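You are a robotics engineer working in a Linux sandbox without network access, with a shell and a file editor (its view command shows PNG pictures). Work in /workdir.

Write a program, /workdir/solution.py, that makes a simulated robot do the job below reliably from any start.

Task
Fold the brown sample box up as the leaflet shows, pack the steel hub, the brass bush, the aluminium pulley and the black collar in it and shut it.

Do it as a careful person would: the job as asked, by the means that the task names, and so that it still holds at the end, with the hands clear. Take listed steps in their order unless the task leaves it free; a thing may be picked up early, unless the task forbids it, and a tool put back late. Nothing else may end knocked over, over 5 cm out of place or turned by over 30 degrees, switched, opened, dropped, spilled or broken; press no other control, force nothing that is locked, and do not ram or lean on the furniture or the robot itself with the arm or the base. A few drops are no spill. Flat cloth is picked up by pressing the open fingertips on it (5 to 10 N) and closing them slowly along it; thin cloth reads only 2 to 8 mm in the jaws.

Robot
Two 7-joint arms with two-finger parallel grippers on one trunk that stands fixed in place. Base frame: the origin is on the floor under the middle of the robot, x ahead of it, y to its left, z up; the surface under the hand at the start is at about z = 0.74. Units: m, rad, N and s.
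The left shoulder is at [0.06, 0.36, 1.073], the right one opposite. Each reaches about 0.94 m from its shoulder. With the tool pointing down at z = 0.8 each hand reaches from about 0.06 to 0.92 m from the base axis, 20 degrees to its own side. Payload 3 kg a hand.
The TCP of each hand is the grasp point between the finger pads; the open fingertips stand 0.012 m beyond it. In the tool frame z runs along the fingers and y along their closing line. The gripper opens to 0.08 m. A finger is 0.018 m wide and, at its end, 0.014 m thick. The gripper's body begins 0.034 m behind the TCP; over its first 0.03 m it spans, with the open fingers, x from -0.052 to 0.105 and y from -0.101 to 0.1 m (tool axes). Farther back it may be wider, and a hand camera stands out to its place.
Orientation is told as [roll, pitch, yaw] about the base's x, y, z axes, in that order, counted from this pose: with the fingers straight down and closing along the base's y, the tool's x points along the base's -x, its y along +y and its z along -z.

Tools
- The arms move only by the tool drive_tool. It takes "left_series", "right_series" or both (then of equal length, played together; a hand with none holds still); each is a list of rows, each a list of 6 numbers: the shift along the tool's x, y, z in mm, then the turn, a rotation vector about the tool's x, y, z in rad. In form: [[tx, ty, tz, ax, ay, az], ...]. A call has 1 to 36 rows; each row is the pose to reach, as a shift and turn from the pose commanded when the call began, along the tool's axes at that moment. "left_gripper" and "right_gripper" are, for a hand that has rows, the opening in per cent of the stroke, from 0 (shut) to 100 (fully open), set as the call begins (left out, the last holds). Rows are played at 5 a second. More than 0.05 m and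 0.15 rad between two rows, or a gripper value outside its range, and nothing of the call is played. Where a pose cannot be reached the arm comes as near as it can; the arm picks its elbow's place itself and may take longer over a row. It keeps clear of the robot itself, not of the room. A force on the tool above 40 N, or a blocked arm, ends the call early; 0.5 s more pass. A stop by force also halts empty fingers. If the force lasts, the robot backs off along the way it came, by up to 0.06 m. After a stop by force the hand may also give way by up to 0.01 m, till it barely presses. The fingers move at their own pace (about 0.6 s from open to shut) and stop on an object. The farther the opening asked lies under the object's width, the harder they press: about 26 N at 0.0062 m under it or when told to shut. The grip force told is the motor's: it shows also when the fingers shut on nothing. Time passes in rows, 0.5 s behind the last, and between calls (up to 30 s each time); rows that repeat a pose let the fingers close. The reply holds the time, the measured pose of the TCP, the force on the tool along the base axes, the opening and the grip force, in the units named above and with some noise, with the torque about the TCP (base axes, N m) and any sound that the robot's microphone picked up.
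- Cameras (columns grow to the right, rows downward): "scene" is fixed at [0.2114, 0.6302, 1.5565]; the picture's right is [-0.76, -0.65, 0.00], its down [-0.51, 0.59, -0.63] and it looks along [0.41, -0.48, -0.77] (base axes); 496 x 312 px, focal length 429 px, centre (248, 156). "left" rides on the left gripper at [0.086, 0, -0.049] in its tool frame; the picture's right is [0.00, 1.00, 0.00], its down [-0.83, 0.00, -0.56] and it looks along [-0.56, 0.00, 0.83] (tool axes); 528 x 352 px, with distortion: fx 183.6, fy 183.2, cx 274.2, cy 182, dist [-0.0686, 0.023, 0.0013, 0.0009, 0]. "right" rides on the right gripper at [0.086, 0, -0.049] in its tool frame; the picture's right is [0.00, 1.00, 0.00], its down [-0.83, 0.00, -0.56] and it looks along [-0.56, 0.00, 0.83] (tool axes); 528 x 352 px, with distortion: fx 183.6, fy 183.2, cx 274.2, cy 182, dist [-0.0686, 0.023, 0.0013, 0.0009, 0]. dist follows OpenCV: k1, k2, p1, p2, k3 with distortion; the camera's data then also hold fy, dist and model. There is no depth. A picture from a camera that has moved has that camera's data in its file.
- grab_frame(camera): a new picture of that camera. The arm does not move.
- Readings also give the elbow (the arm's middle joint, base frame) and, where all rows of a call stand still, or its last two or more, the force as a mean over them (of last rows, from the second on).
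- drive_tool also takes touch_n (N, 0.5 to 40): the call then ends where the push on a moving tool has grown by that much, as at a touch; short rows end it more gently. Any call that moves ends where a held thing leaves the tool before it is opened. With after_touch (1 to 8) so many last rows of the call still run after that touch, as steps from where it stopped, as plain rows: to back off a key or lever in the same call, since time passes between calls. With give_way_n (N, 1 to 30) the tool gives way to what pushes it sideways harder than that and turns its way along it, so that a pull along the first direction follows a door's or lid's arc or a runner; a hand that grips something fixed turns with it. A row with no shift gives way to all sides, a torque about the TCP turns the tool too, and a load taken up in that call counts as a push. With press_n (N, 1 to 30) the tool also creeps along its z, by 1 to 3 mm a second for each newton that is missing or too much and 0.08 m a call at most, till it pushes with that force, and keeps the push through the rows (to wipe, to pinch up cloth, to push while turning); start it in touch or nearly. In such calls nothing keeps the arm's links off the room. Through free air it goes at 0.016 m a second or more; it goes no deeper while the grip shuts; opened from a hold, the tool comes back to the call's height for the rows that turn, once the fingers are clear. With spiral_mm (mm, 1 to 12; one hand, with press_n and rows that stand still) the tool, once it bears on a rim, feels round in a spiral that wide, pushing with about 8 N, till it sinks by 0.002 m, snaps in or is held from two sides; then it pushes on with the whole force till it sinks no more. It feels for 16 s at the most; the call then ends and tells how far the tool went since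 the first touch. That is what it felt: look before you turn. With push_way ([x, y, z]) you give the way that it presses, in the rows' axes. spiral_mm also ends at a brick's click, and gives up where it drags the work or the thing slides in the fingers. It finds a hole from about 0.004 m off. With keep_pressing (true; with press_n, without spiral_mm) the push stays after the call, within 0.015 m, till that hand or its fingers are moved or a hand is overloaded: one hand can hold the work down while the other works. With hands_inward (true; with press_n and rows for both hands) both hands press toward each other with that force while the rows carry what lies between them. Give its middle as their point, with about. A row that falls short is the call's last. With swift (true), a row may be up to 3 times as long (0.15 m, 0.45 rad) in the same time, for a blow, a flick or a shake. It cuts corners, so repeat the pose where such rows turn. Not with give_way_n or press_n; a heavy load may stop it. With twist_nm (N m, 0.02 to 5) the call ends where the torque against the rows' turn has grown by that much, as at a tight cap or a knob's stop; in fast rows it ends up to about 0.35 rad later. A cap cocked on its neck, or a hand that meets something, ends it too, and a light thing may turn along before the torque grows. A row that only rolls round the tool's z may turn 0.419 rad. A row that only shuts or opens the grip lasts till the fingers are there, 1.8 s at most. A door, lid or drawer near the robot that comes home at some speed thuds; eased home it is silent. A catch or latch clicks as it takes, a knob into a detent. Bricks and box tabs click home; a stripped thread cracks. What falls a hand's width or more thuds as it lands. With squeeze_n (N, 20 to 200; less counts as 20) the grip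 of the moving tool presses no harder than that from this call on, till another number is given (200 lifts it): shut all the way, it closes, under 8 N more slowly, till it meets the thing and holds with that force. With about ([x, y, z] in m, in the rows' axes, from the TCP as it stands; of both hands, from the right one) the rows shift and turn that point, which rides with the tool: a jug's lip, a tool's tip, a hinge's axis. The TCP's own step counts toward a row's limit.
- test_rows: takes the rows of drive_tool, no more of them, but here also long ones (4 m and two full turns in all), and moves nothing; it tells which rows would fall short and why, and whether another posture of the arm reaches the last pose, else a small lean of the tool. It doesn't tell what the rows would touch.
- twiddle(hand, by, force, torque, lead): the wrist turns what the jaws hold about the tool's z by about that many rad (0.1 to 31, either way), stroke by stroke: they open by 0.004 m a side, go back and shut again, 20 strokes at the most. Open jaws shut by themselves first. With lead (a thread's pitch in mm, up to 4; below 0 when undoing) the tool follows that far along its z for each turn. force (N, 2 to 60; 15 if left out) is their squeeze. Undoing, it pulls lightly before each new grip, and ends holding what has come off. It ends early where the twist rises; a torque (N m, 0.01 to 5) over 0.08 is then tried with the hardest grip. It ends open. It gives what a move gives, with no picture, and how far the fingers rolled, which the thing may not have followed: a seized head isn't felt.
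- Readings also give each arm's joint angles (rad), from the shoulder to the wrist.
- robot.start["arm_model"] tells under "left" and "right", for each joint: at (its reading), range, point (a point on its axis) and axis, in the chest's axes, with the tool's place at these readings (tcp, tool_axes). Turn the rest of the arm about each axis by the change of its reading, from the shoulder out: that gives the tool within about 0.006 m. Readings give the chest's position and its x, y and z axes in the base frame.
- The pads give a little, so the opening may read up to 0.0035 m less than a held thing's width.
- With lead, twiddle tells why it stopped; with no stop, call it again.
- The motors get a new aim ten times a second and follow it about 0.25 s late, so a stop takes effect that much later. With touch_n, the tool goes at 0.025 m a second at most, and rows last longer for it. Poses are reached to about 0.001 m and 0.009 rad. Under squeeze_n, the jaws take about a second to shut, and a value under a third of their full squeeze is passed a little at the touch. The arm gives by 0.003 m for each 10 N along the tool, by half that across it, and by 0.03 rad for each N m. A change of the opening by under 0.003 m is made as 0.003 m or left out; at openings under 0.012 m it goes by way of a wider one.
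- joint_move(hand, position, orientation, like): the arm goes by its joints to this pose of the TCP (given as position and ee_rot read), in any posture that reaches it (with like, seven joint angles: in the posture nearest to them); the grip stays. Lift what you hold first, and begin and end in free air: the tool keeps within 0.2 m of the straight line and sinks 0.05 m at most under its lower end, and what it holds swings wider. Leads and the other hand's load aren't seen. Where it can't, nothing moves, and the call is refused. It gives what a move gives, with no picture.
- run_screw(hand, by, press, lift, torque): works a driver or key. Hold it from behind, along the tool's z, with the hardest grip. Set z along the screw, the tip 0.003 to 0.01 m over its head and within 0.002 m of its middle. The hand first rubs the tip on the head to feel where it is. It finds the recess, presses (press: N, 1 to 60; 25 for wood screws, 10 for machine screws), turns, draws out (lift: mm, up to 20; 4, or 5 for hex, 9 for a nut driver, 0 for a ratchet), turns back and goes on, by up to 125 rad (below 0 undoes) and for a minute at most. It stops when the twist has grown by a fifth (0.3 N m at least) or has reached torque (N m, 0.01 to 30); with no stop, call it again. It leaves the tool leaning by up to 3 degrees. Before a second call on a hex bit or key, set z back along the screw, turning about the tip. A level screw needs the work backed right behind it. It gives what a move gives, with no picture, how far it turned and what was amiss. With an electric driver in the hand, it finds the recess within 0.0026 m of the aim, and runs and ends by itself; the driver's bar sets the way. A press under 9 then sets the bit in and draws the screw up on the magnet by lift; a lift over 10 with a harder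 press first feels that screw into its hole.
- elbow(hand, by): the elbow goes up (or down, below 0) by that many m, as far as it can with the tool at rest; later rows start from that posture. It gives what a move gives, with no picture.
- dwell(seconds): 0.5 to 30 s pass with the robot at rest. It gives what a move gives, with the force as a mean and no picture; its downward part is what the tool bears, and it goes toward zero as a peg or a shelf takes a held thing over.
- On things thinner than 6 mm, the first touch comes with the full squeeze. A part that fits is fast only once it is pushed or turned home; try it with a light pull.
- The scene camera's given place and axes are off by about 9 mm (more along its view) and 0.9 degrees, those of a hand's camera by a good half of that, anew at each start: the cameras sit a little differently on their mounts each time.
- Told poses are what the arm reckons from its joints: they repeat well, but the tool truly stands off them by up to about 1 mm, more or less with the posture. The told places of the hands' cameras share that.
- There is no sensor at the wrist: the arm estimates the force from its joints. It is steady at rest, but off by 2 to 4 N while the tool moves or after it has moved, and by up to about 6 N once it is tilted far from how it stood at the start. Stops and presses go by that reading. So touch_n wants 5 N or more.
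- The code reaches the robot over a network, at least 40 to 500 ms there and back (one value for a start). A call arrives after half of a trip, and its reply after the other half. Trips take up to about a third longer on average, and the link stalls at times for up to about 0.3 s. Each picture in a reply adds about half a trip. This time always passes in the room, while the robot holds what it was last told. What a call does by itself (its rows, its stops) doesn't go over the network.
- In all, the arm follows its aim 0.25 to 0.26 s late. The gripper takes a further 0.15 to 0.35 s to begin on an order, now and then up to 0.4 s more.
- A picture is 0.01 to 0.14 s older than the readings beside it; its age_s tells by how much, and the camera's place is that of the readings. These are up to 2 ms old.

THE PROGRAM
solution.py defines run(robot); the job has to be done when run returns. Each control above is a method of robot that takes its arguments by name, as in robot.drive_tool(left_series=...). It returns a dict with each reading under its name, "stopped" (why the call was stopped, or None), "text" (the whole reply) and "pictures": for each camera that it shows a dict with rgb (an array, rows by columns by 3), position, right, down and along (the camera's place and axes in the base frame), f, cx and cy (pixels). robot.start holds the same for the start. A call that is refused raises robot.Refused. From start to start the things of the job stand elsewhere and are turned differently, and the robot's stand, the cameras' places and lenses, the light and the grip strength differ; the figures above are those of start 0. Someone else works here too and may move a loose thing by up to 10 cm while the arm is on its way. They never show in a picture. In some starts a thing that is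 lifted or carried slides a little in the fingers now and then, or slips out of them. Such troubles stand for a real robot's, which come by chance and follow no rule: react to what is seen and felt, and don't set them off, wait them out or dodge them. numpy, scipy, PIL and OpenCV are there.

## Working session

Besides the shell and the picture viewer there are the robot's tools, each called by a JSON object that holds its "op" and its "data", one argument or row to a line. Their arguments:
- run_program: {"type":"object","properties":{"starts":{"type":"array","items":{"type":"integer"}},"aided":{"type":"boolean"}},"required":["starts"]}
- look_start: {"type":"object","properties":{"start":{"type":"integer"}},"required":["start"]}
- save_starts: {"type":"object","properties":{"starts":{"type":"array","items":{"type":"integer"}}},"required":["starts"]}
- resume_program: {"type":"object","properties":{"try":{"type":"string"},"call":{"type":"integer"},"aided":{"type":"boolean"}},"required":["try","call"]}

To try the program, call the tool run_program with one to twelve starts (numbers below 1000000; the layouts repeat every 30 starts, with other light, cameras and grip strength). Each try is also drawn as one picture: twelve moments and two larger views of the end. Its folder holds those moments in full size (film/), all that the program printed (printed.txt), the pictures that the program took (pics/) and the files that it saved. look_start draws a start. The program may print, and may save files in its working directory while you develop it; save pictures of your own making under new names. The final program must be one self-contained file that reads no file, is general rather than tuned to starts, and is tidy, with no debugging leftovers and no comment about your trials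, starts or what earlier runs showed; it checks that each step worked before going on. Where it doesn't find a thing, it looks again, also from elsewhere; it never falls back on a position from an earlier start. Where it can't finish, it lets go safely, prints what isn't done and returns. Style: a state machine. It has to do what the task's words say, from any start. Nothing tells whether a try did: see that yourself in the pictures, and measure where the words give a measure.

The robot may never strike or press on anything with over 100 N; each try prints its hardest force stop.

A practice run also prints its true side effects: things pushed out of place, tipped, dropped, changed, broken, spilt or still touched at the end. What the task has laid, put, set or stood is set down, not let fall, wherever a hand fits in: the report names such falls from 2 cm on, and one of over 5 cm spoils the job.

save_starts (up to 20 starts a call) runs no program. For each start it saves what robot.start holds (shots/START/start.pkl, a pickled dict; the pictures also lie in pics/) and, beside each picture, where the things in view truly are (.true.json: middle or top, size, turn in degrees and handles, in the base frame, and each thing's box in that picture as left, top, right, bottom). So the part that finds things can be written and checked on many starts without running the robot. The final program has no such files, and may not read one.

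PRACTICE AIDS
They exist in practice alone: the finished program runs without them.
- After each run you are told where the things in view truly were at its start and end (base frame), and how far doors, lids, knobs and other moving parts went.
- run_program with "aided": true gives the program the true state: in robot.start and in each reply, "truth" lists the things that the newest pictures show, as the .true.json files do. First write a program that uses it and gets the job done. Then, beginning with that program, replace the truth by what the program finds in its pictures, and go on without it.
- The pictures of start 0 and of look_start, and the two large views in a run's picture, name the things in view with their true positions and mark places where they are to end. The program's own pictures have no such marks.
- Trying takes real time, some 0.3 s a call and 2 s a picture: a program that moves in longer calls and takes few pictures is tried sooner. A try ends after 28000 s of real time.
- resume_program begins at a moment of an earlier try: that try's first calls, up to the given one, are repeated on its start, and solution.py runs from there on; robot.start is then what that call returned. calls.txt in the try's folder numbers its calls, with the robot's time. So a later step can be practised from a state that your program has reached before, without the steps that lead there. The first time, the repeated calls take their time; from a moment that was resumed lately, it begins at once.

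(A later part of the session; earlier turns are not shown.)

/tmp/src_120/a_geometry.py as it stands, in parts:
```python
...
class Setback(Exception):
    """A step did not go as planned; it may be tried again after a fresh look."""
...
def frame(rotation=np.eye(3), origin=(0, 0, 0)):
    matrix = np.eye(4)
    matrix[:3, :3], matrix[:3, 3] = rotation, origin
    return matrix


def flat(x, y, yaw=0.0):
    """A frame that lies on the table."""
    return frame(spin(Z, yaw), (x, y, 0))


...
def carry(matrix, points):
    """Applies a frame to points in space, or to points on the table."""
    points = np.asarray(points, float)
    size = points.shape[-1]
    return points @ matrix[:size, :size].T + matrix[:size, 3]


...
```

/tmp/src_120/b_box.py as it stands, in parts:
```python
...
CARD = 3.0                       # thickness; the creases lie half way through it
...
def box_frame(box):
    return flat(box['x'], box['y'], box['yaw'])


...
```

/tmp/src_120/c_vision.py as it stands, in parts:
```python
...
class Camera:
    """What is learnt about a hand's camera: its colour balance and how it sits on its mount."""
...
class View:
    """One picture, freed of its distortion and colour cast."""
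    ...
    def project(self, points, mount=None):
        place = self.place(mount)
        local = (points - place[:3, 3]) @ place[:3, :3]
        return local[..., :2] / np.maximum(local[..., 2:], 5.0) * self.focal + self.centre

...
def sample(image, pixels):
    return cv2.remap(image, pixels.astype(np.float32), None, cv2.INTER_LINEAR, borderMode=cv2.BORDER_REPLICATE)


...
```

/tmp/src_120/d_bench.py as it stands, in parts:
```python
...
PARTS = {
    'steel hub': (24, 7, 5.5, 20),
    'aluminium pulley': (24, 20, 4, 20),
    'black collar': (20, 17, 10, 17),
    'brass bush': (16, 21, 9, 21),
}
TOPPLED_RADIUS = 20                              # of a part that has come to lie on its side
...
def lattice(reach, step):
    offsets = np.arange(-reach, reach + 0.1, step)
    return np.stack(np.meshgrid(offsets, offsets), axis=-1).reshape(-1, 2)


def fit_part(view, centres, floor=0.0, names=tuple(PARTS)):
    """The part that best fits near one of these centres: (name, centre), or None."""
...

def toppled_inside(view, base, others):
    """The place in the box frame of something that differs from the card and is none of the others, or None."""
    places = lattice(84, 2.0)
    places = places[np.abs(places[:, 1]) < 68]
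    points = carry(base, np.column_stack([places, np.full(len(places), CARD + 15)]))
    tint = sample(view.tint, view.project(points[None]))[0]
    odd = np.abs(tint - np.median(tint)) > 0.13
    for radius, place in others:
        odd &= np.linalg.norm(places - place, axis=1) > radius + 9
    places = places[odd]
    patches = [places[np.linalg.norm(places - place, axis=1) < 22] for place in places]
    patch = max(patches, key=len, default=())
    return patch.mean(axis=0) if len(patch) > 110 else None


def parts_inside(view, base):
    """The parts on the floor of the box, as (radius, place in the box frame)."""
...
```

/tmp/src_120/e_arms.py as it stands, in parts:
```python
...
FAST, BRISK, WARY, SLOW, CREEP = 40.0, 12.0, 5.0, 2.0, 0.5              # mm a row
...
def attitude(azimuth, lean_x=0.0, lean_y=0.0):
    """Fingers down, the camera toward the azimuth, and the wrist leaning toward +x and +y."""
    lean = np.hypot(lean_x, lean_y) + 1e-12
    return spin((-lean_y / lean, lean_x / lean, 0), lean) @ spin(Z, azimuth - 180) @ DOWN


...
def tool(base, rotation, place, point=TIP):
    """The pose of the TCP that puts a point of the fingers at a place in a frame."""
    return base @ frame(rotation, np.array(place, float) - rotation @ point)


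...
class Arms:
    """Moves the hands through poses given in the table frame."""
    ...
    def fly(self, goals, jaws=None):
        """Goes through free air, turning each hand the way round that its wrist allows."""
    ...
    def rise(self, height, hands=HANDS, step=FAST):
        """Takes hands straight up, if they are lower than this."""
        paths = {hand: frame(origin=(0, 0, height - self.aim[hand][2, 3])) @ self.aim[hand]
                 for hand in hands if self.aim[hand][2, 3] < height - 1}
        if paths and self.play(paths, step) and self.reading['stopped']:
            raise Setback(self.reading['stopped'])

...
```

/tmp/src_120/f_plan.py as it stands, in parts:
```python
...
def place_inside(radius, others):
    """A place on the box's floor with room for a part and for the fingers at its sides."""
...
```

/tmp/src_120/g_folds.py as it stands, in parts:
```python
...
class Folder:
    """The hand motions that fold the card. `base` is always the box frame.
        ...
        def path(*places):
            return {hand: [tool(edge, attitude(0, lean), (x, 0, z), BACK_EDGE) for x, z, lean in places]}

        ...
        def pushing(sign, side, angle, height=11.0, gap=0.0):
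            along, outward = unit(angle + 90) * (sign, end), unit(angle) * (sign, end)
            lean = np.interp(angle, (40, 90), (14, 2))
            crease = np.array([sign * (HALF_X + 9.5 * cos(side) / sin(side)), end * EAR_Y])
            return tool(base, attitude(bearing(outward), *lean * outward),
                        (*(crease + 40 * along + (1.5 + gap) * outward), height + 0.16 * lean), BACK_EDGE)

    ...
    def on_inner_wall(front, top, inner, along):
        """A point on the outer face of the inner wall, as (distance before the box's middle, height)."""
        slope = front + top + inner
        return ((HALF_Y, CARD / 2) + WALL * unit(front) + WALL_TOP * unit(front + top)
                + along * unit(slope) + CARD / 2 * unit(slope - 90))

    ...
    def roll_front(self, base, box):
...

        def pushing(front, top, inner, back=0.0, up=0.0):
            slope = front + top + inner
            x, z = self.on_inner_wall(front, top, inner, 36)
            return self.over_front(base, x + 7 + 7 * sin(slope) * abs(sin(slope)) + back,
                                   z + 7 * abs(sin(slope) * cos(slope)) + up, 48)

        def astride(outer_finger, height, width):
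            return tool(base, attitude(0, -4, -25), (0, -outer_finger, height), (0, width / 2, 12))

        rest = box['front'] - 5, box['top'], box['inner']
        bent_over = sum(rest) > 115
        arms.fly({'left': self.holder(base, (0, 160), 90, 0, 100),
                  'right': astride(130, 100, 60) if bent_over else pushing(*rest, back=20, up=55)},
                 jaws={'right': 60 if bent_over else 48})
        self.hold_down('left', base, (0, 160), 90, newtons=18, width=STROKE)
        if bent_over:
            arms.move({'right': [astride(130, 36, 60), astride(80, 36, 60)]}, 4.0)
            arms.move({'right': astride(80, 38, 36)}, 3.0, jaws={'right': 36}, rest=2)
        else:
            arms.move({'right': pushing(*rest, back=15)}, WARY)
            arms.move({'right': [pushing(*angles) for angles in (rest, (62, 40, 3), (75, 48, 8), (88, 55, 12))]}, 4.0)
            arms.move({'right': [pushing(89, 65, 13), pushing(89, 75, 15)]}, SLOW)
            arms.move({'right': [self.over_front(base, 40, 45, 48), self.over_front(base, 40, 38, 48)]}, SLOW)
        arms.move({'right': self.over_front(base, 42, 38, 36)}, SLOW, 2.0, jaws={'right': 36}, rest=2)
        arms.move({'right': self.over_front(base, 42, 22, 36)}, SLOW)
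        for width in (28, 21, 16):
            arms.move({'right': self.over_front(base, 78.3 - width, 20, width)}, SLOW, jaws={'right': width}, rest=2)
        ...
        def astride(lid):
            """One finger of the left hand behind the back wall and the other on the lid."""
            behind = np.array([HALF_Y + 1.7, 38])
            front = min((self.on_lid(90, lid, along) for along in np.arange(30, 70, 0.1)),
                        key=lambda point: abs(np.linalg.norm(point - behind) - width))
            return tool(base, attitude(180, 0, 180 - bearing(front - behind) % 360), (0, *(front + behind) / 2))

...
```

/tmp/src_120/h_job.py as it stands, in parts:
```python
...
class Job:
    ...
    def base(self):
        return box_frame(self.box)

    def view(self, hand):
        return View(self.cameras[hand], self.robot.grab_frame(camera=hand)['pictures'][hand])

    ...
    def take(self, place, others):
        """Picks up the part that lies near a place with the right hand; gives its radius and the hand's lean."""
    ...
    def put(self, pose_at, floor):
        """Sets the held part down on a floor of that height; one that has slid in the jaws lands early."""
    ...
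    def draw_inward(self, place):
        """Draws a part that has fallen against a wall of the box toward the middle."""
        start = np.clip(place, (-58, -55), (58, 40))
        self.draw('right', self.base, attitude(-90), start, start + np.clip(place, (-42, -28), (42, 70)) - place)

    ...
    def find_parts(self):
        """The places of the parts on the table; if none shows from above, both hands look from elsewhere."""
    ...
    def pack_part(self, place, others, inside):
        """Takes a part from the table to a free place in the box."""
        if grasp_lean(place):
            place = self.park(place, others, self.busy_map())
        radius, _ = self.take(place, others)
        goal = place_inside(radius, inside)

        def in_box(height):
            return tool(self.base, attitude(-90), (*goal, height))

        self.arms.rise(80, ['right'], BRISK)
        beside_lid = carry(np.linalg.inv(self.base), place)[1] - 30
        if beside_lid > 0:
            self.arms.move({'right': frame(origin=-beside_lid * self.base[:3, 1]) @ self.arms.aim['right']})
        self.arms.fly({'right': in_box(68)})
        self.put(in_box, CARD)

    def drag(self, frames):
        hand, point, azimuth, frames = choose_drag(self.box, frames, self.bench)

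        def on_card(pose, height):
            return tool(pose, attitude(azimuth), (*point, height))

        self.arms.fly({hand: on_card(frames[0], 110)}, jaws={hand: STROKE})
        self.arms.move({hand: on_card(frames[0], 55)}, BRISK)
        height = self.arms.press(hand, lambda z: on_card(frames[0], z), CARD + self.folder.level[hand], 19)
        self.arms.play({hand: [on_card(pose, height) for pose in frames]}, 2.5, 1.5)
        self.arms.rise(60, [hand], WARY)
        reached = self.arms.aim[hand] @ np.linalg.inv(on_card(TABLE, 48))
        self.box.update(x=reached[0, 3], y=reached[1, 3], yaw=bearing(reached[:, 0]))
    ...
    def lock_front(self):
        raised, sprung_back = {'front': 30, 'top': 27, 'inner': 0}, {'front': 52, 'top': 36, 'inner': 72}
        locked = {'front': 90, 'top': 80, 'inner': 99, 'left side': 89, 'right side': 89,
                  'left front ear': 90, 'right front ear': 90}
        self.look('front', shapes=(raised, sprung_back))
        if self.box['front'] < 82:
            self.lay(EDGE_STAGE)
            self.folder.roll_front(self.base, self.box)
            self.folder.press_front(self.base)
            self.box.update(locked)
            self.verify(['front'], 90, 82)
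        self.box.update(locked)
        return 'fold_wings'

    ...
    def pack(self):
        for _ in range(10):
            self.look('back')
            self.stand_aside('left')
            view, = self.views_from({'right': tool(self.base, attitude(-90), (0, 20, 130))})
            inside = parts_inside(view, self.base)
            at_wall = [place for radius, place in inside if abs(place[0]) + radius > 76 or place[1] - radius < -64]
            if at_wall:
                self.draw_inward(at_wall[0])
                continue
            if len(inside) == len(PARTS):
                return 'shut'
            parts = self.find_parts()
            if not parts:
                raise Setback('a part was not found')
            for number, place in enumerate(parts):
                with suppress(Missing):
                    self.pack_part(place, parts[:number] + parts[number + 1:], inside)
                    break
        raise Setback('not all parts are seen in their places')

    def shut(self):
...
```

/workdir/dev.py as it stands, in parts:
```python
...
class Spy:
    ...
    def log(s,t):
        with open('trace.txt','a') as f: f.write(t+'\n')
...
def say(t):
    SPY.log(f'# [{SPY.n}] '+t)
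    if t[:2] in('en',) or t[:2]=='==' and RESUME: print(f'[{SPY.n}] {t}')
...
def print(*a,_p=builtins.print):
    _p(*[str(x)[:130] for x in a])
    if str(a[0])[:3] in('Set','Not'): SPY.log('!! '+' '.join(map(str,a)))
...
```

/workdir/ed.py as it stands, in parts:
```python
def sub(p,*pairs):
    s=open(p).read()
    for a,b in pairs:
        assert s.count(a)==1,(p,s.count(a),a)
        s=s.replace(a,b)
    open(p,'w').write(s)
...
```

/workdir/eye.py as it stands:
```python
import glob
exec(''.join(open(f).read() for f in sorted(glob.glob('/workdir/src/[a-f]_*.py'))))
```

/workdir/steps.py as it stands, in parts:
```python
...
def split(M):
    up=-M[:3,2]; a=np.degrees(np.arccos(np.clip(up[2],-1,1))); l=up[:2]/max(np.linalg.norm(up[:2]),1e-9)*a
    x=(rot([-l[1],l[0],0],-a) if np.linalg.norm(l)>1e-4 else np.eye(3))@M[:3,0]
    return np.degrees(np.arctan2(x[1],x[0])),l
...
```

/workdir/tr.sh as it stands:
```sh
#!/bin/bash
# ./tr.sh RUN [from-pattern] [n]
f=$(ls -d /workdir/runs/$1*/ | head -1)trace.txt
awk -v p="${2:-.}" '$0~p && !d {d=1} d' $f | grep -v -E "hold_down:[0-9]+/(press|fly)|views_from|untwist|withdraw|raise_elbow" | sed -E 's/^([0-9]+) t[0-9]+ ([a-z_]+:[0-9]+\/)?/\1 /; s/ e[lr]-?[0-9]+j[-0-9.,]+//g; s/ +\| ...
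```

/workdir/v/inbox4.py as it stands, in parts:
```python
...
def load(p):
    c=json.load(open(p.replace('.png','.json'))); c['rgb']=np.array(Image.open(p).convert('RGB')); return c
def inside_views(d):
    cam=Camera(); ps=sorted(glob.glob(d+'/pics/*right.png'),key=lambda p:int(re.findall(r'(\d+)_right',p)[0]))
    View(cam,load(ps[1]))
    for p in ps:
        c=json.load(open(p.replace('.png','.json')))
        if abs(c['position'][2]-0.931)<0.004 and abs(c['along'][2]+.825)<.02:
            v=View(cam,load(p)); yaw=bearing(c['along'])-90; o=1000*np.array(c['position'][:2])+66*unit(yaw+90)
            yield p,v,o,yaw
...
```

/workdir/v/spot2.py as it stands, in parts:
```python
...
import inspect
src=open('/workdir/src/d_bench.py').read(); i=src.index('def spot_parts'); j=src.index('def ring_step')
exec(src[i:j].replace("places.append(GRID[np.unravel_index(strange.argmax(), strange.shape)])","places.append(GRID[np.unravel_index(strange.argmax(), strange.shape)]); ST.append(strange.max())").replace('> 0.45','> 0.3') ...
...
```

```bash
cd /workdir && cat > v/inbox5.py <<'E'
import sys,pickle,glob; sys.path.insert(0,'/workdir'); sys.path.insert(0,'/workdir/v')
import eye; from eye import *
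from inbox4 import inside_views
def feats(v,base):
    pl=lattice(84,2.0); pl=pl[np.abs(pl[:,1])<68]
    px=v.project(carry(base,np.column_stack([pl,np.full(len(pl),18)]))[None])
    rgb=np.log(sample(v.rgb,px)[0]); t=sample(v.tint,px)[0]
    return pl,t-np.median(t),rgb
D=[]
for f in sorted(glob.glob('/workdir/runs/1[01][0-9]_*/rec.pkl')):
    seen=set()
    for r in pickle.load(open(f,'rb')):
        if r['kind']!='part' or not r['floor'] or r['n'] in seen: continue
        seen.add(r['n']); c=Camera(); c.balance,c.mount=r['cams']['right']; v=View(c,r['pics'][0][1]); base=box_frame(r['true'])
        P={k:carry(np.linalg.inv(base),q[:2]) for k,q in r['parts'].items()}; P={k:q for k,q in P.items() if (np.abs(q)<80).all()}
        D.append((f.split('/')[-2]+f"@{r['n']}",*feats(v,base),P))
for d in sorted(glob.glob('runs/109_*')+glob.glob('runs/120_*')):
    for k,(p,v,o,yaw) in enumerate(inside_views(d)):
        if k<(25 if '122' in d else 1) and '109' not in d: D.append((p[5:],*feats(v,flat(*o,yaw)),{}))
pickle.dump(D,open('/tmp/inbox5.pkl','wb')); print(len(D))
E
python3 v/inbox5.py && python3 - <<'E'
import sys,pickle; sys.path.insert(0,'/workdir')
from eye import *
D=pickle.load(open('/tmp/inbox5.pkl','rb'))
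def best(pl,odd):
    q=pl[odd]
    if not len(q): return 0
    return int((np.linalg.norm(q[:,None]-q,axis=2)<22).sum(1).max())
def yel(rgb):
    y=rgb[:,1]-rgb[:,2]-1.5*(rgb[:,0]-rgb[:,1]); return y-np.median(y)
for name,fn in [('old',lambda t,r:np.abs(t)>.13)]+[(f'y{a}',lambda t,r,a=a:(t<-.13)|((t>.1)&(yel(r)>a))) for a in (.15,.25,.35)]+[('grey',lambda t,r:t<-.13)]:
    fp=[];tp={k:[] for k in PARTS}
    for n,pl,t,rgb,P in D:
        odd=fn(t,rgb); free=np.ones(len(pl),bool)
        for k,q in P.items():
            d=np.linalg.norm(pl-q,axis=1); free&=d>PARTS[k][0]+9
            tp[k].append(int((odd&(d<22)).sum()))
        fp.append((best(pl,odd&free),n))
    print(name,'false',sorted(fp)[-4:],'true min/p5',{k[:3]:(min(v),int(np.percentile(v,5))) for k,v in tp.items()})
E
```

```text
201
old false [(134, '107_start8@687'), (136, '103_start21@649'), (141, '103_start21@588'), (149, '110_start59@631')] true min/p5 {'ste': (288, 304), 'alu': (360, 363), 'bla': (180, 187), 'bra': (159, 175)}
y0.15 false [(44, '103_start1@639'), (77, '103_start25@743'), (80, '103_start25@715'), (112, '110_start59@631')] true min/p5 {'ste': (288, 304), 'alu': (360, 363), 'bla': (180, 184), 'bra': (151, 192)}
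y0.25 false [(14, '103_start3@589'), (43, '103_start25@715'), (43, '103_start25@743'), (62, '110_start59@631')] true min/p5 {'ste': (288, 304), 'alu': (360, 363), 'bla': (179, 184), 'bra': (138, 161)}
y0.35 false [(5, '120_start121/pics/594_right.png'), (18, '103_start25@715'), (18, '103_start25@743'), (34, '110_start59@631')] true min/p5 {'ste': (288, 304), 'alu': (360, 363), 'bla': (179, 184), 'bra': (64, 82)}
grey false [(0, '120_start122/pics/905_right.png'), (0, '120_start123/pics/526_right.png'), (0, '120_start125/pics/698_right.png'), (0, '120_start129/pics/726_right.png')] true min/p5 {'ste': (288, 304), 'alu': (360, 363), 'bla': (179, 184), 'bra': (0, 0)}
```

```bash
cd /workdir && PYTHONPATH=. python3 - <<'E'
from ed import *
s=open('src/d_bench.py').read()
i=s.index('def toppled_inside(')
s=s[:i]+'''def upright_inside(view, base):
    """The parts that stand on the floor of the box, as (radius, place in the box frame)."""
    centres, names, found = lattice(68, 2.0), list(PARTS), []
    centres = centres[np.abs(centres[:, 1]) < 58]
    while names and (part := fit_part(view, carry(base, centres), CARD, names)):
        radius, place = PARTS[part[0]][0], carry(np.linalg.inv(base), part[1])
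        names.remove(part[0])
        found.append((radius, place))
        centres = centres[np.linalg.norm(centres - place, axis=1) > radius + 12]
    return found


def toppled_inside(view, base, upright):
    """The other things in the box, which are greyer or yellower than card is in any light."""
    places = lattice(84, 2.0)
    places = places[np.abs(places[:, 1]) < 68]
    pixels = view.project(carry(base, np.column_stack([places, np.full(len(places), CARD + 15)]))[None])
    tint, yellow = sample(view.tint, pixels)[0], np.log(sample(view.rgb, pixels)[0]) @ (-1.5, 2.5, -1)
    tint, yellow = tint - np.median(tint), yellow - np.median(yellow)
    places, found = places[(tint < -0.13) | (tint > 0.1) & (yellow > 0.25)], []
    while len(upright + found) < len(PARTS):
        for radius, centre in upright + found:
            places = places[np.linalg.norm(places - centre, axis=1) > radius + 9]
        patch = max((places[np.linalg.norm(places - place, axis=1) < 22] for place in places), key=len, default=())
        if len(patch) < 100:
            break
        found.append((TOPPLED_RADIUS, patch.mean(axis=0)))
    return found


'''
open('src/d_bench.py','w').write(s)

sub('src/h_job.py',
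('''        radius, _ = self.take(place, others)
        goal = place_inside(radius, inside)

        def in_box(height):
            return tool(self.base, attitude(-90), (*goal, height))

        self.arms.rise(80, ['right'], BRISK)
        beside_lid = carry(np.linalg.inv(self.base), place)[1] - 30
        if beside_lid > 0:
            self.arms.move({'right': frame(origin=-beside_lid * self.base[:3, 1]) @ self.arms.aim['right']})
        self.arms.fly({'right': in_box(68)})
        self.put(in_box, CARD)
''','''        radius, _ = self.take(place, others)
        start, goal = carry(np.linalg.inv(self.base), place), place_inside(radius, inside)
        before_wall = np.clip(start, (-94 - radius, -86 - radius), (94 + radius, 30))
        behind_wall = np.clip(start, (radius - 62, radius - 58), (62 - radius, 30))

        def over(point, height):
            return tool(self.base, attitude(-90), (*point, height))

        self.arms.rise(79, ['right'], BRISK)
        if start[1] > 30:                        # beside the raised lid
            self.arms.move({'right': frame(origin=(30 - start[1]) * self.base[:3, 1]) @ self.arms.aim['right']})
        self.arms.fly({'right': over(before_wall, 67)})
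        self.arms.move({'right': [over(behind_wall, height) for height in (67, 61, 55, 49, 43)] + [over(goal, 43)]},
                       BRISK)
        self.put(lambda height: over(goal, height), CARD)

    def pack_next(self, inside):
        """Packs one of the parts that lie on the table; gives False if there is none."""
        parts = self.find_parts()
        for number, place in enumerate(parts):
            with suppress(Missing):
                self.pack_part(place, parts[:number] + parts[number + 1:], inside)
                return True
        return False
'''),
('''            inside = parts_inside(view, self.base)
            at_wall = [place for radius, place in inside if abs(place[0]) + radius > 76 or place[1] - radius < -64]
            if at_wall:
                self.draw_inward(at_wall[0])
                continue
            if len(inside) == len(PARTS):
                return 'shut'
            parts = self.find_parts()
            if not parts:
                raise Setback('a part was not found')
            for number, place in enumerate(parts):
                with suppress(Missing):
                    self.pack_part(place, parts[:number] + parts[number + 1:], inside)
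                    break
        raise Setback('not all parts are seen in their places')
''','''            upright = upright_inside(view, self.base)
            inside = upright + toppled_inside(view, self.base, upright)
            if len(upright) < len(PARTS) and self.pack_next(inside):
                continue
            if len(inside) < len(PARTS):
                raise Setback('a part was not found')
            at_wall = [place for radius, place in inside if abs(place[0]) + radius > 76 or place[1] - radius < -64]
            if not at_wall:
                return 'shut'
            self.draw_inward(at_wall[0])
        raise Setback('not all parts are seen in their places')
'''),
('''        raised, sprung_back = {'front': 30, 'top': 27, 'inner': 0}, {'front': 52, 'top': 36, 'inner': 72}
''','''        rests = [dict(zip(('front', 'top', 'inner'), angles))
                 for angles in ((30, 27, 0), (46, 31, 15), (46, 31, 45), (52, 36, 72))]
'''),
("shapes=(raised, sprung_back))","shapes=rests)"))

sub('src/g_folds.py',
('''            return tool(base, attitude(0, -4, -25), (0, -outer_finger, height), (0, width / 2, 12))
''','''            return tool(base, attitude(0, -4, -30), (0, -outer_finger, height), (0, width / 2, 12))
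'''),
('''        bent_over = sum(rest) > 115
''','''        sprung_back = sum(rest) > 68
'''),
('''                  'right': astride(130, 100, 60) if bent_over else pushing(*rest, back=20, up=55)},
                 jaws={'right': 60 if bent_over else 48})
''','''                  'right': astride(180, 100, 48) if sprung_back else pushing(*rest, back=20, up=55)},
                 jaws={'right': 48})
'''),
('''        if bent_over:
            arms.move({'right': [astride(130, 36, 60), astride(80, 36, 60)]}, 4.0)
            arms.move({'right': astride(80, 38, 36)}, 3.0, jaws={'right': 36}, rest=2)
''','''        if sprung_back:
            # However far the inner wall is bent, the upper finger keeps it down while the lower raises the front.
            arms.move({'right': [astride(180, 40, 48), astride(125, 40, 48)]}, WARY)
            arms.move({'right': astride(80, 40, 48)}, SLOW)
            arms.move({'right': astride(80, 38, 36)}, 3.0, jaws={'right': 36}, rest=2)
'''))
E
cat > /tmp/patch_roll.py <<'E'

_move=Arms.move; CUT=dict(n=0,attempt=0)
_roll=Folder.roll_front
def roll_front(self,base,box):
    CUT['n']=0; CUT['attempt']+=1; say(f"roll {box['front']:.0f} {box['top']:.0f} {box['inner']:.0f}"); _roll(self,base,box)
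Folder.roll_front=roll_front
def move(self,paths,*a,**k):
    _move(self,paths,*a,**k)
    if traceback.extract_stack()[-2].name=='roll_front':
        CUT['n']+=1
        if CUT['n']=={1:2,2:2,3:5,4:8}.get(CUT['attempt']): raise Setback('cut on purpose')
Arms.move=move
E
./mk.sh dev 'TRIES=7;STOP="fold_wings";RESUME=("115_start53",346);BOTH=True' /tmp/patch_roll.py; grep -h "== lock_front" runs/1[01]*/trace.txt | grep -o " F[0-9]* Top[0-9]*.*" | sort | uniq -c; grep -h -A3 "== lock_front" runs/1[01]*/trace.txt | grep -o "fit0.[89][0-9] F[0-9]*[-+][0-9]*" | awk '{print $2}' | sort | uniq -c | tr '\n' ' '
```

```text
      1  F28 Top25
      1  F28 Top26
      1  F29 Top24
      1  F29 Top25
      2  F29 Top26
      4  F29 Top27
      2  F29 Top28
      2  F30 Top23
      2  F30 Top24
      9  F30 Top25
      5  F30 Top26
      6  F30 Top27
      4  F30 Top28
      2  F31 Top22
      1  F31 Top23
      3  F31 Top24
      6  F31 Top25
      3  F31 Top26
      1  F31 Top27
      2  F32 Top24
      1  F46 Top38 In71
      1  F52 Top32 In73
      1  F52 Top34 In70
      1  F52 Top36 In65
      2  F52 Top38 In71
      2  F52 Top40 In68
      1  F52 Top40 In69
      1  F52 Top40 In71
      1  F90 Top80 In99
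      2  F90 Top81 In98
      1 F28+2       1 F28-1       1 F28-29       3 F29+0       1 F29-0       5 F29-1       2 F29-19       1 F29-22       1 F29-23       1 F29-24       1 F29-26       1 F29-34       5 F30+0       3 F30+1       2 F30-0      12 F30-1       1 F30-14       2 F30-15       1 F30-16       1 F30-17       2 F30-18       1 F30-19       2 F30-2       1 F30-20       1 F30-21       1 F30-22       2 F30-23       1 F30-24       1 F30-25       1 F30-27       2 F30-3       1 F31+0       2 F31+1       7 F31-1       1 F31-15       1 F31-17       1 F31-18       2 F31-2       2 F31-21       2 F31-3       1 F31-32       1 F32-2       1 F32-21       1 F32-24       1 F32-3       1 F46-2       1 F52-1       6 F52-2 
```

{"op": "resume_program", "data": {
  "try": "115_start53",
  "call": 346,
  "aided": true
}}

```text
start 53: the program ran to its end; ended at 1364 s after 233 calls; force stops 1, the hardest at 41 N; side effects: none; picture: runs/121_start53/film.png
truly, at the start (base frame, m): brown sample box middle [0.538, 0.368, 0.741], turned 136.0 degrees; steel hub middle [0.425, -0.051, 0.75], turned -98.0 degrees; brown sample box inside top [0.537, 0.366, 0.743], turned 136.0 degrees; brass bush middle [0.492, -0.075, 0.75], turned -26.0 degrees; aluminium pulley middle [0.563, -0.062, 0.75], turned 84.0 degrees; black collar middle [0.729, -0.018, 0.748], turned -111.0 degrees; brown sample box back wall middle [0.468, 0.295, 0.741], turned to -0.0 degrees (shut 90.0, open 0.0); brown sample box right back ear middle [0.389, 0.371, 0.741], turned to 0.0 degrees (shut 90.0, open 0.0); brown sample box right side middle [0.458, 0.444, 0.741], turned to 0.0 degrees (shut 90.0, open 0.0); brown sample box lid middle [0.402, 0.226, 0.741], turned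 to 0.0 degrees (shut 90.0, open 0.0); brown sample box right lid wing middle [0.328, 0.293, 0.741], turned to 0.0 degrees (shut 90.0, open 0.0); brown sample box left back ear middle [0.549, 0.219, 0.741], turned to 0.0 degrees (shut 90.0, open 0.0); brown sample box front wall middle [0.608, 0.44, 0.741], turned to -0.0 degrees (shut 90.0, open 0.0); brown sample box left side middle [0.618, 0.291, 0.741], turned to 0.0 degrees (shut 90.0, open 0.0); brown sample box right front ear middle [0.529, 0.518, 0.741], turned to -0.0 degrees (shut 90.0, open 0.0); brown sample box wall top middle [0.626, 0.46, 0.741], turned to -0.0 degrees (shut 90.0, open 0.0)
truly, at the end (base frame, m): brown sample box middle [0.51, 0.035, 0.742], turned -21.0 degrees; steel hub middle [0.365, -0.252, 0.75], turned -99.0 degrees; brown sample box inside top [0.511, 0.037, 0.743], turned -21.0 degrees; brass bush middle [0.612, -0.167, 0.75], turned -19.0 degrees; aluminium pulley middle [0.668, -0.112, 0.75], turned 84.0 degrees; black collar middle [0.729, -0.018, 0.748], turned -111.0 degrees; brown sample box wall top middle [0.484, -0.033, 0.79], turned to 84.7 degrees (shut 90.0, open 0.0); brown sample box front wall middle [0.483, -0.036, 0.766], turned to 89.4 degrees (shut 90.0, open 0.0); brown sample box inner wall middle [0.485, -0.03, 0.766], turned to 94.4 degrees (shut 90.0, open 0.0); brown sample box right front ear middle [0.538, -0.054, 0.766], turned to 89.6 degrees (shut 90.0, open 0.0); brown sample box left front ear middle [0.43, -0.013, 0.766], turned to 89.6 degrees (shut 90.0, open 0.0); brown sample box lid flap middle [0.612, 0.304, 0.742], turned to 0.0 degrees (shut 90.0, open 0.0); brown sample box lid middle [0.58, 0.219, 0.741], turned to 0.0 degrees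 (shut 90.0, open 0.0); brown sample box left lid wing middle [0.487, 0.257, 0.742], turned to 0.1 degrees (shut 90.0, open 0.0); brown sample box right lid wing middle [0.675, 0.186, 0.742], turned to 0.1 degrees (shut 90.0, open 0.0); brown sample box right side middle [0.591, 0.005, 0.766], turned to 88.9 degrees (shut 90.0, open 0.0)
truly, parts that move: brown sample box back wall turns from 90 (shut) to 0 (open) degrees: -0 at the start, -1 to 6 on the way, -0.1 at the end; brown sample box right back ear turns from 90 (shut) to 0 (open) degrees: 0 at the start, -16.3 to 141 on the way, 82.9 at the end; brown sample box right side turns from 90 (shut) to 0 (open) degrees: 0 at the start, 0 to 143.4 on the way, 88.9 at the end; brown sample box lid turns from 90 (shut) to 0 (open) degrees: 0 at the start, -0.3 to 1.8 on the way, 0 at the end; brown sample box right lid wing turns from 90 (shut) to 0 (open) degrees: 0 at the start, 0 to 0.1 on the way, 0.1 at the end; brown sample box left back ear turns from 90 (shut) to 0 (open) degrees: 0 at the start, -14.3 to 142.2 on the way, 83.4 at the end; brown sample box front wall turns from 90 (shut) to 0 (open) degrees: -0 at the start, -0 to 92.6 on the way, 89.4 at the end; brown sample box left side turns from 90 (shut) to 0 (open) degrees: 0 at the start, 0 to 142.8 on the way, 88.9 at the end
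[346] == lock_front Ls83 Rs84 Lf85 Rf84 Lb84 Rb84 F30 Top28
Setback while locking the inner wall: cut on purpose
[362] == lock_front Ls83 Rs83 Lf85 Rf84 Lb84 Rb84 F49 Top30
Setback while locking the inner wall: cut on purpose
[380] == lock_front Ls82 Rs83 Lf85 Rf84 Lb84 Rb84 F52 Top33
Setback while locking the inner wall: cut on purpose
[406] == lock_front Ls85 Rs86 Lf85 Rf84 Lb84 Rb84 F53 Top55 In15
Setback while locking the inner wall: cut on purpose
[436] == lock_front Ls85 Rs86 Lf85 Rf84 Lb84 Rb83 F53 Top57 In35
Setback while locking the inner wall: the right hand fell short
[477] == lock_front Ls85 Rs86 Lf85 Rf84 Lb84 Rb83 F46 Top62 In54
[579] == fold_wings Ls89 Rs89 Lf90 Rf90 Lb83 Rb83 F89 Top85 In94
The box is folded, packed and shut.
[579] end Ls89 Rs89 Lf90 Rf90 Lb83 Rb83 F89 Top85 In94 clicks2 [ -33.9 -320.2   10. ] [ 167.  -153.2   10. ] [199.9 -82.   10. ] [
```

```bash
cd /workdir && ./tr.sh 121_start53 "== lock_front" 130 175 | grep -v -E "rise:|look err.*fit0.[0-6]"
```

```text
# [346] == lock_front Ls83 Rs84 Lf85 Rf84 Lb84 Rb84 F30 Top28
# [349] look err(-0.2,0.8,0.0) fit0.90 F30+0
# [349] look err(-0.3,0.8,0.0) fit0.88 F30-10
# [349] look err(-0.3,0.8,0.0) fit0.87 F30-15
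# [349] look err(-0.4,0.8,0.0) fit0.87 F30-16
# [349] roll 30 27 0
350 fly:701 L(-1.1,161.4,99.8)F(-2,-0,3)w80 R(-0.0,-201.3,111.7)F(2,0,0)w48 | B-0 
355 roll_front:1206 L(-0.7,161.6,3.1)F(-5,-3,16)w80 R(-0.3,-196.9,57.1)F(3,-1,1)w48
356 roll_front:1207 L(0.0,161.4,3.1)F(-5,-3,16)w80 R(-1.3,-72.4,72.0)F(2,-3,1)w47 | Lf103 Rf104 F92 Top58 In9 B2 
!! Setback while locking the inner wall: cut on purpose
# [362] == lock_front Ls83 Rs83 Lf85 Rf84 Lb84 Rb84 F49 Top30
# [365] look err(-0.3,1.4,0.2) fit0.79 F49-1
# [365] look err(-0.4,1.5,0.2) fit0.86 F49-2
# [365] look err(-0.4,1.5,0.2) fit0.85 F49-2
# [365] look err(-0.3,1.5,0.2) fit0.88 F49-2
# [365] roll 48 27 0
366 fly:701 L(-0.8,161.6,99.7)F(-0,0,-0)w80 R(0.6,-157.8,110.9)F(0,-2,0)w48 | B-0 
373 roll_front:1202 L(-0.5,161.6,2.9)F(-6,-2,19)w80 R(-0.8,-102.7,51.0)F(2,-2,3)w48 | Lf88 Rf88 F84 Top39 In2 
374 roll_front:1203 L(0.0,161.3,2.8)F(-4,-1,18)w80 R(-2.3,-59.0,52.1)F(-1,-3,2)w48 | Lf108 Rf108 F93 Top62 In9 
!! Setback while locking the inner wall: cut on purpose
# [380] == lock_front Ls82 Rs83 Lf85 Rf84 Lb84 Rb84 F52 Top33
# [388] look err(-0.1,1.3,0.3) fit0.79 F52-2
# [388] look err(-0.1,1.3,0.3) fit0.87 F52-2
# [388] look err(-0.1,1.3,0.3) fit0.86 F52-2
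# [388] look err(-0.1,1.3,0.3) fit0.93 F52-2
# [388] roll 50 31 15
389 fly:701 L(-0.3,161.2,99.7)F(1,-0,2)w80 R(0.2,-157.7,111.0)F(0,2,-2)w48 | B-0 
396 roll_front:1202 L(0.5,161.3,3.1)F(-6,-1,18)w80 R(-1.1,-103.4,51.3)F(-1,-2,1)w48 | Lf88 Rf88 F83 Top40 In2 
397 roll_front:1203 L(-0.3,161.5,3.1)F(-6,0,17)w80 R(-0.3,-60.0,52.2)F(1,-4,3)w47 | Lf107 Rf107 F93 Top60 In10 
398 roll_front:1204 L(-0.2,161.6,3.1)F(-6,0,17)w80 R(-0.5,-62.5,49.2)F(1,1,8)w38 | Lf104 Rf103 F89 Top68 In11 
399 roll_front:1210 L(-0.3,161.5,3.1)F(-6,1,17)w80 R(-0.2,-59.2,38.5)F(2,-1,6)w37 | Ls91 Lf92 Rf92 F91 Top92 In21 
400 roll_front:1211 L(-0.4,161.4,3.1)F(-6,0,17)w80 R(-0.4,-59.3,23.2)F(2,-0,6)w37 | Lf90 Rf90 Top98 In35 
!! Setback while locking the inner wall: cut on purpose
# [406] == lock_front Ls85 Rs86 Lf85 Rf84 Lb84 Rb84 F53 Top55 In15
# [414] look err(-0.1,0.9,0.0) fit0.75 F53-2
# [414] look err(0.0,0.9,0.1) fit0.76 F53-2
# [414] roll 51 31 45
415 fly:701 L(-1.5,161.5,100.0)F(0,0,0)w80 R(-2.3,-157.4,112.1)F(-1,-1,-1)w48 | B-0 
421 roll_front:1202 L(-1.2,161.4,3.0)F(-5,0,16)w80 R(-3.2,-103.4,52.2)F(-1,-3,1)w48 | Rf86 F66 Top59 
422 roll_front:1203 L(-1.2,161.4,3.0)F(-5,0,16)w80 R(-3.2,-58.3,52.4)F(1,-4,2)w48 | Lf92 Rf93 F88 Top61 In17 
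423 roll_front:1204 L(-1.2,161.5,3.0)F(-5,1,16)w80 R(-3.0,-63.7,47.8)F(2,-2,2)w37 | Lf94 Rf94 Top68 In18 
424 roll_front:1210 L(-1.1,161.4,3.0)F(-4,1,16)w80 R(-2.2,-59.5,39.3)F(2,-1,2)w37 | Ls89 F90 Top88 In25 
425 roll_front:1211 L(-1.2,161.3,3.0)F(-4,1,16)w80 R(-2.7,-59.2,24.0)F(1,1,3)w37 | Ls90 Lf92 Rf92 Top98 In34 
426 roll_front:1213 L(-0.8,162.1,3.2)F(0,0,2)w80 R(-2.9,-63.1,22.1)F(0,2,-1)w29 | Lf91 Rf91 In46  STOP stopped in row 5 (right hand): the held thing left the tool; the command
427 roll_front:1213 L(-1.5,162.1,3.5)F(0,-0,1)w80 R(-2.8,-63.2,21.9)F(-1,1,4)w29
428 roll_front:1213 L(-2.6,161.3,3.5)F(0,0,2)w80 R(-3.0,-67.5,21.1)F(2,3,2)w22 | Lf90 Rf90 F90 Top97 In60  STOP stopped in row 4 (right hand): the held thing left the tool; th
429 roll_front:1213 L(-2.0,161.6,3.5)F(0,-0,1)w80 R(-3.2,-67.0,21.2)F(1,2,3)w22
430 roll_front:1213 L(-2.0,162.6,3.6)F(0,0,0)w80 R(-2.7,-68.0,21.2)F(-0,2,2)w20 | In62 
!! Setback while locking the inner wall: cut on purpose
# [436] == lock_front Ls85 Rs86 Lf85 Rf84 Lb84 Rb83 F53 Top57 In35
# [445] look err(-0.0,1.1,0.2) fit0.76 F53-2
# [445] roll 51 36 72
446 fly:701 L(-0.1,159.6,100.5)F(-1,1,1)w80 R(0.7,-158.7,111.4)F(-0,-2,0)w48 | B-0 
453 roll_front:1202 L(0.9,159.8,3.2)F(-3,-0,17)w80 R(1.0,-104.5,51.4)F(-2,-5,2)w48
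454 roll_front:1203 L(0.9,159.8,3.2)F(-2,0,16)w80 R(0.2,-59.4,51.4)F(1,-4,2)w48 | Lf89 Rf90 F86 
455 roll_front:1204 L(0.9,159.8,3.2)F(-2,0,16)w80 R(0.7,-64.9,46.8)F(0,-1,3)w36 | Top60 
456 roll_front:1210 L(0.4,159.7,3.2)F(-2,0,16)w80 R(1.4,-60.6,37.6)F(2,-0,4)w37 | Lf92 Rf92 F89 Top75 In46 
457 roll_front:1211 L(0.4,159.6,3.2)F(-2,0,16)w80 R(1.0,-60.9,21.8)F(1,-2,6)w34 | Rs89 F90 Top89 In51 
458 roll_front:1213 L(0.4,159.0,3.4)F(-1,-1,3)w80 R(0.7,-65.5,21.0)F(1,3,2)w28 | Lf90 Rf90 F88 Top95 In55  STOP stopped in row 4 (right hand): the held thing left the tool; th
459 roll_front:1213 L(1.4,159.7,3.4)F(-0,-0,2)w80 R(1.1,-64.5,20.9)F(2,0,4)w28 | In54 
460 roll_front:1213 L(2.1,160.7,3.4)F(-0,-1,2)w80 R(0.8,-67.0,20.2)F(1,2,3)w22 | F90 Top97 In60 
461 roll_front:1213 L(1.8,162.1,3.4)F(-0,-1,2)w80 R(0.9,-67.7,20.3)F(1,3,4)w21 | In62 
462 press_front:1233 L(1.6,162.0,3.4)F(-0,-1,2)w80 R(0.9,-67.8,20.3)F(-0,1,18)w21
463 press_front:1234 L(1.7,162.1,3.4)F(-0,-0,2)w80 R(1.0,-68.6,20.2)F(2,7,19)w20 | F89 Top95 In64 
464 pressed_home:1225 L(1.5,162.0,3.6)F(-0,-1,1)w80 R(0.9,-68.8,20.1)F(-3,3,32)w20 | Top95 In65 
465 pressed_home:1225 L(1.4,162.0,3.6)F(-0,-1,2)w80 R(1.0,-68.8,20.1)F(-4,2,37)w20
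466 pressed_home:1225 L(1.4,162.1,3.6)F(-0,-1,2)w80 R(1.1,-68.3,19.2)F(-2,4,39)w20 | In66 
467 pressed_home:1225 L(1.4,162.1,3.6)F(-0,-1,2)w80 R(1.2,-68.1,18.6)F(-2,3,39)w20 | Top94 
468 pressed_home:1225 L(1.4,162.1,3.6)F(-0,-1,2)w80 R(1.2,-68.1,17.7)F(-3,3,40)w20 | In68 
469 grip:741 L(1.4,162.1,3.6)F(-0,-1,1)w80 R(1.3,-68.0,17.5)F(-2,3,39)w20 | Top92 In68 
470 press_front:1239 L(1.5,162.1,3.5)F(-0,-1,1)w80 R(1.3,-68.1,17.5)F(1,6,24)w20 | In69 
471 grip:741 L(1.9,162.2,3.4)F(0,-2,1)w80 R(1.6,-69.0,18.2)F(1,1,2)w18 | Top86 In78 
!! Setback while locking the inner wall: the right hand fell short
# [477] == lock_front Ls85 Rs86 Lf85 Rf84 Lb84 Rb83 F46 Top62 In54
# [490] look err(0.4,1.2,0.4) fit0.90 
# [490] spots 0 1 1 2
491 fly:701 L(-0.5,288.2,109.6)F(-1,0,0)w80 R(-14.2,-146.0,449.4)F(2,1,0)w80 | Lid-0 
492 drag:1672 L(-0.4,287.9,55.0)F(-1,-0,2)w80 R(-14.3,-145.9,449.5)F(2,1,0)w80
493 press:752 L(-0.5,288.1,7.1)F(-1,0,0)w80 R(-14.3,-145.9,449.5)F(2,1,0)w80
494 press:754 L(-0.1,288.2,3.3)F(-4,-2,8)w80 R(-14.4,-146.0,449.5)F(2,1,0)w80
495 press:760 L(-0.1,288.2,3.3)F(-6,-2,14)w80 R(-14.6,-146.1,449.6)F(2,1,0)w80
496 press:760 L(0.2,288.2,3.2)F(-8,-2,18)w80 R(-15.4,-146.4,449.6)F(2,1,0)w80
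497 drag:1674 L(-5.4,288.7,3.1)F(4,-6,14)w79 R(-8.1,-214.4,449.5)F(2,0,-0)w80
498 drag:1674 L(-7.2,289.0,3.1)F(2,-5,14)w79 R(-9.5,-256.5,449.5)F(2,1,-1)w80
# [503] look err(0.3,0.6,0.5) fit0.88 
# [509] roll 47 36 72
510 fly:701 L(-1.0,157.8,99.6)F(-1,-0,1)w80 R(1.4,-162.3,111.6)F(-1,1,0)w48 | B-0 
517 roll_front:1202 L(-0.1,158.1,3.0)F(-7,-0,19)w80 R(-1.3,-107.6,51.6)F(-1,-3,1)w48
518 roll_front:1203 L(0.1,158.2,3.0)F(-7,-0,18)w80 R(-0.8,-64.1,51.6)F(1,-4,1)w48 | Lf88 Rf88 F80 
519 roll_front:1204 L(0.2,158.2,3.0)F(-6,0,18)w80 R(-0.7,-67.7,46.7)F(-1,-3,2)w37 | F80 
520 roll_front:1210 L(0.5,158.2,3.2)F(-6,0,18)w80 R(-0.4,-63.9,37.5)F(1,-1,0)w37 | Lf89 Rf89 F85 Top68 In58 
521 roll_front:1211 L(0.5,158.2,3.2)F(-6,0,18)w80 R(-0.3,-64.1,21.4)F(3,2,1)w37 | Ls89 F87 Top78 In66 
522 roll_front:1213 L(0.5,158.2,3.2)F(-6,-0,18)w80 R(-0.4,-67.4,19.1)F(1,3,0)w28 | F88 Top83 In72 
523 roll_front:1213 L(0.2,158.2,3.2)F(-5,-0,18)w80 R(-1.0,-70.2,19.6)F(2,6,-1)w22 | Top84 In80 
524 roll_front:1213 L(0.2,158.1,3.3)F(-4,-5,17)w80 R(-1.0,-69.2,19.0)F(1,11,-0)w19 | In81 Lid1 
525 press_front:1233 L(0.2,158.1,3.3)F(-4,-5,17)w80 R(-1.1,-69.3,18.0)F(-1,9,10)w18
526 press_front:1234 L(0.3,158.0,3.3)F(-4,-5,17)w80 R(-0.9,-69.6,17.5)F(0,15,11)w17 | Top82 In85 
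527 pressed_home:1225 L(0.3,158.0,3.3)F(-3,-5,16)w80 R(-0.9,-69.9,17.3)F(-2,13,22)w17 | In86 
528 pressed_home:1225 L(0.3,158.0,3.3)F(-3,-5,16)w80 R(-0.4,-69.5,14.7)F(-1,12,24)w18 | Top80 
529 pressed_home:1225 L(0.3,158.0,3.3)F(-3,-5,16)w80 R(-0.5,-69.3,12.9)F(-1,11,25)w18 | In88 
530 pressed_home:1225 L(0.3,158.0,3.3)F(-3,-5,16)w80 R(-0.5,-69.2,10.8)F(1,13,26)w18 | Top79 In88 
531 pressed_home:1225 L(0.3,158.0,3.3)F(-3,-5,17)w80 R(-0.3,-69.1,7.9)F(2,13,24)w18 | In89 
532 pressed_home:1225 L(0.3,158.0,3.3)F(-3,-5,16)w80 R(-0.3,-69.2,7.5)F(1,11,29)w18 | Top78 
533 grip:741 L(0.3,158.0,3.3)F(-3,-5,16)w80 R(-0.2,-69.4,7.5)F(0,11,29)w18 | In91 
534 press_front:1239 L(-0.1,158.0,3.1)F(-4,-7,16)w80 R(-0.3,-70.8,7.8)F(3,11,2)w14.9g18 | F89 Top72 In100 B-1 
535 grip:741 L(-0.0,157.9,3.1)F(-3,-7,16)w80 R(-0.3,-71.0,8.0)F(3,2,1)w14.6g3 | Top71 In102 
536 pressed_home:1225 L(-0.0,157.9,3.1)F(-4,-7,17)w80 R(-0.4,-71.1,7.9)F(5,10,1)w14.6g4
537 pressed_home:1225 L(-0.0,157.9,3.1)F(-3,-7,16)w80 R(-0.4,-71.1,7.9)F(4,8,9)w14.3g4
538 pressed_home:1225 L(-0.0,157.9,3.1)F(-3,-7,16)w80 R(-0.4,-71.1,7.9)F(3,7,14)w14.3g4
539 pressed_home:1225 L(-0.0,157.9,3.1)F(-2,-7,15)w80 R(-0.4,-71.1,7.9)F(1,5,21)w14.3g4
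540 pressed_home:1225 L(-0.0,157.9,3.1)F(-2,-7,15)w80 R(-0.4,-71.1,7.9)F(-0,4,26)w14.3g4
541 press_front:1233 L(0.1,158.0,3.1)F(-3,-7,16)w80 R(-0.2,-71.2,12.5)F(3,3,-1)w17 | Top74 In97 B-0 
542 press_front:1234 L(0.1,158.0,3.1)F(-3,-7,16)w80 R(-0.4,-71.2,12.5)F(4,10,0)w14.6g6 | Top73 In100 
543 pressed_home:1225 L(0.1,158.0,3.1)F(-3,-7,16)w80 R(-0.6,-71.2,11.1)F(1,9,10)w14.6g6
544 pressed_home:1225 L(0.1,158.0,3.1)F(-3,-7,16)w80 R(-0.3,-71.2,9.0)F(2,9,11)w14.6g6
545 pressed_home:1225 L(0.1,158.0,3.1)F(-3,-7,16)w80 R(-0.3,-71.0,7.9)F(0,8,15)w14.9g6 | In101 
546 pressed_home:1225 L(0.1,158.0,3.1)F(-2,-7,16)w80 R(-0.3,-71.0,7.9)F(-1,6,22)w14.9g6
547 grip:741 L(0.1,158.0,3.1)F(-2,-7,16)w80 R(-0.3,-71.2,7.9)F(-1,6,22)w14.3g18
548 press_front:1239 L(0.1,158.0,3.1)F(-3,-7,16)w80 R(-0.4,-71.6,8.0)F(5,9,2)w13.6g17 | Top71 In103 
```

```bash
cd /workdir && PYTHONPATH=. python3 - <<'E'
from ed import *
sub('src/g_folds.py',
('''        sprung_back = sum(rest) > 68
''','''        bent_over = box['inner'] > 35
'''),
("if sprung_back else pushing","if bent_over else pushing"),
("        if sprung_back:\n","        if bent_over:\n"),
("            # However far the inner wall is bent, the upper finger keeps it down while the lower raises the front.\n",
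 "            # The upper finger keeps the inner wall down while the lower one raises the front wall.\n"),
("astride(180, 100, 48)","astride(165, 100, 48)"),("astride(180, 40, 48)","astride(165, 40, 48)"),
('''        def pushing(front, top, inner, back=0.0, up=0.0):
            slope = front + top + inner
            x, z = self.on_inner_wall(front, top, inner, 36)
''','''        def pushing(front, top, strain, back=0.0, up=0.0):
            slope = front + top + box['inner'] + strain
            x, z = self.on_inner_wall(front, top, box['inner'] + strain, 36)
'''),
("rest = box['front'] - 5, box['top'], box['inner']","rest = box['front'] - 5, box['top'], 0"))
sub('src/h_job.py',
('''        rests = [dict(zip(('front', 'top', 'inner'), angles))
                 for angles in ((30, 27, 0), (46, 31, 15), (46, 31, 45), (52, 36, 72))]
''','''        rests = [dict(zip(('front', 'top', 'inner'), angles))
                 for angles in ((30, 27, 0), (48, 31, 20), (48, 31, 45), (52, 36, 72))]
'''))
E
sed -i 's/{1:2,2:2,3:5,4:8}/{1:2,2:3,3:6}/' /tmp/patch_roll.py
./mk.sh dev 'TRIES=7;STOP="fold_wings";RESUME=("115_start53",346);BOTH=True' /tmp/patch_roll.py
```

```text
(no output)
```

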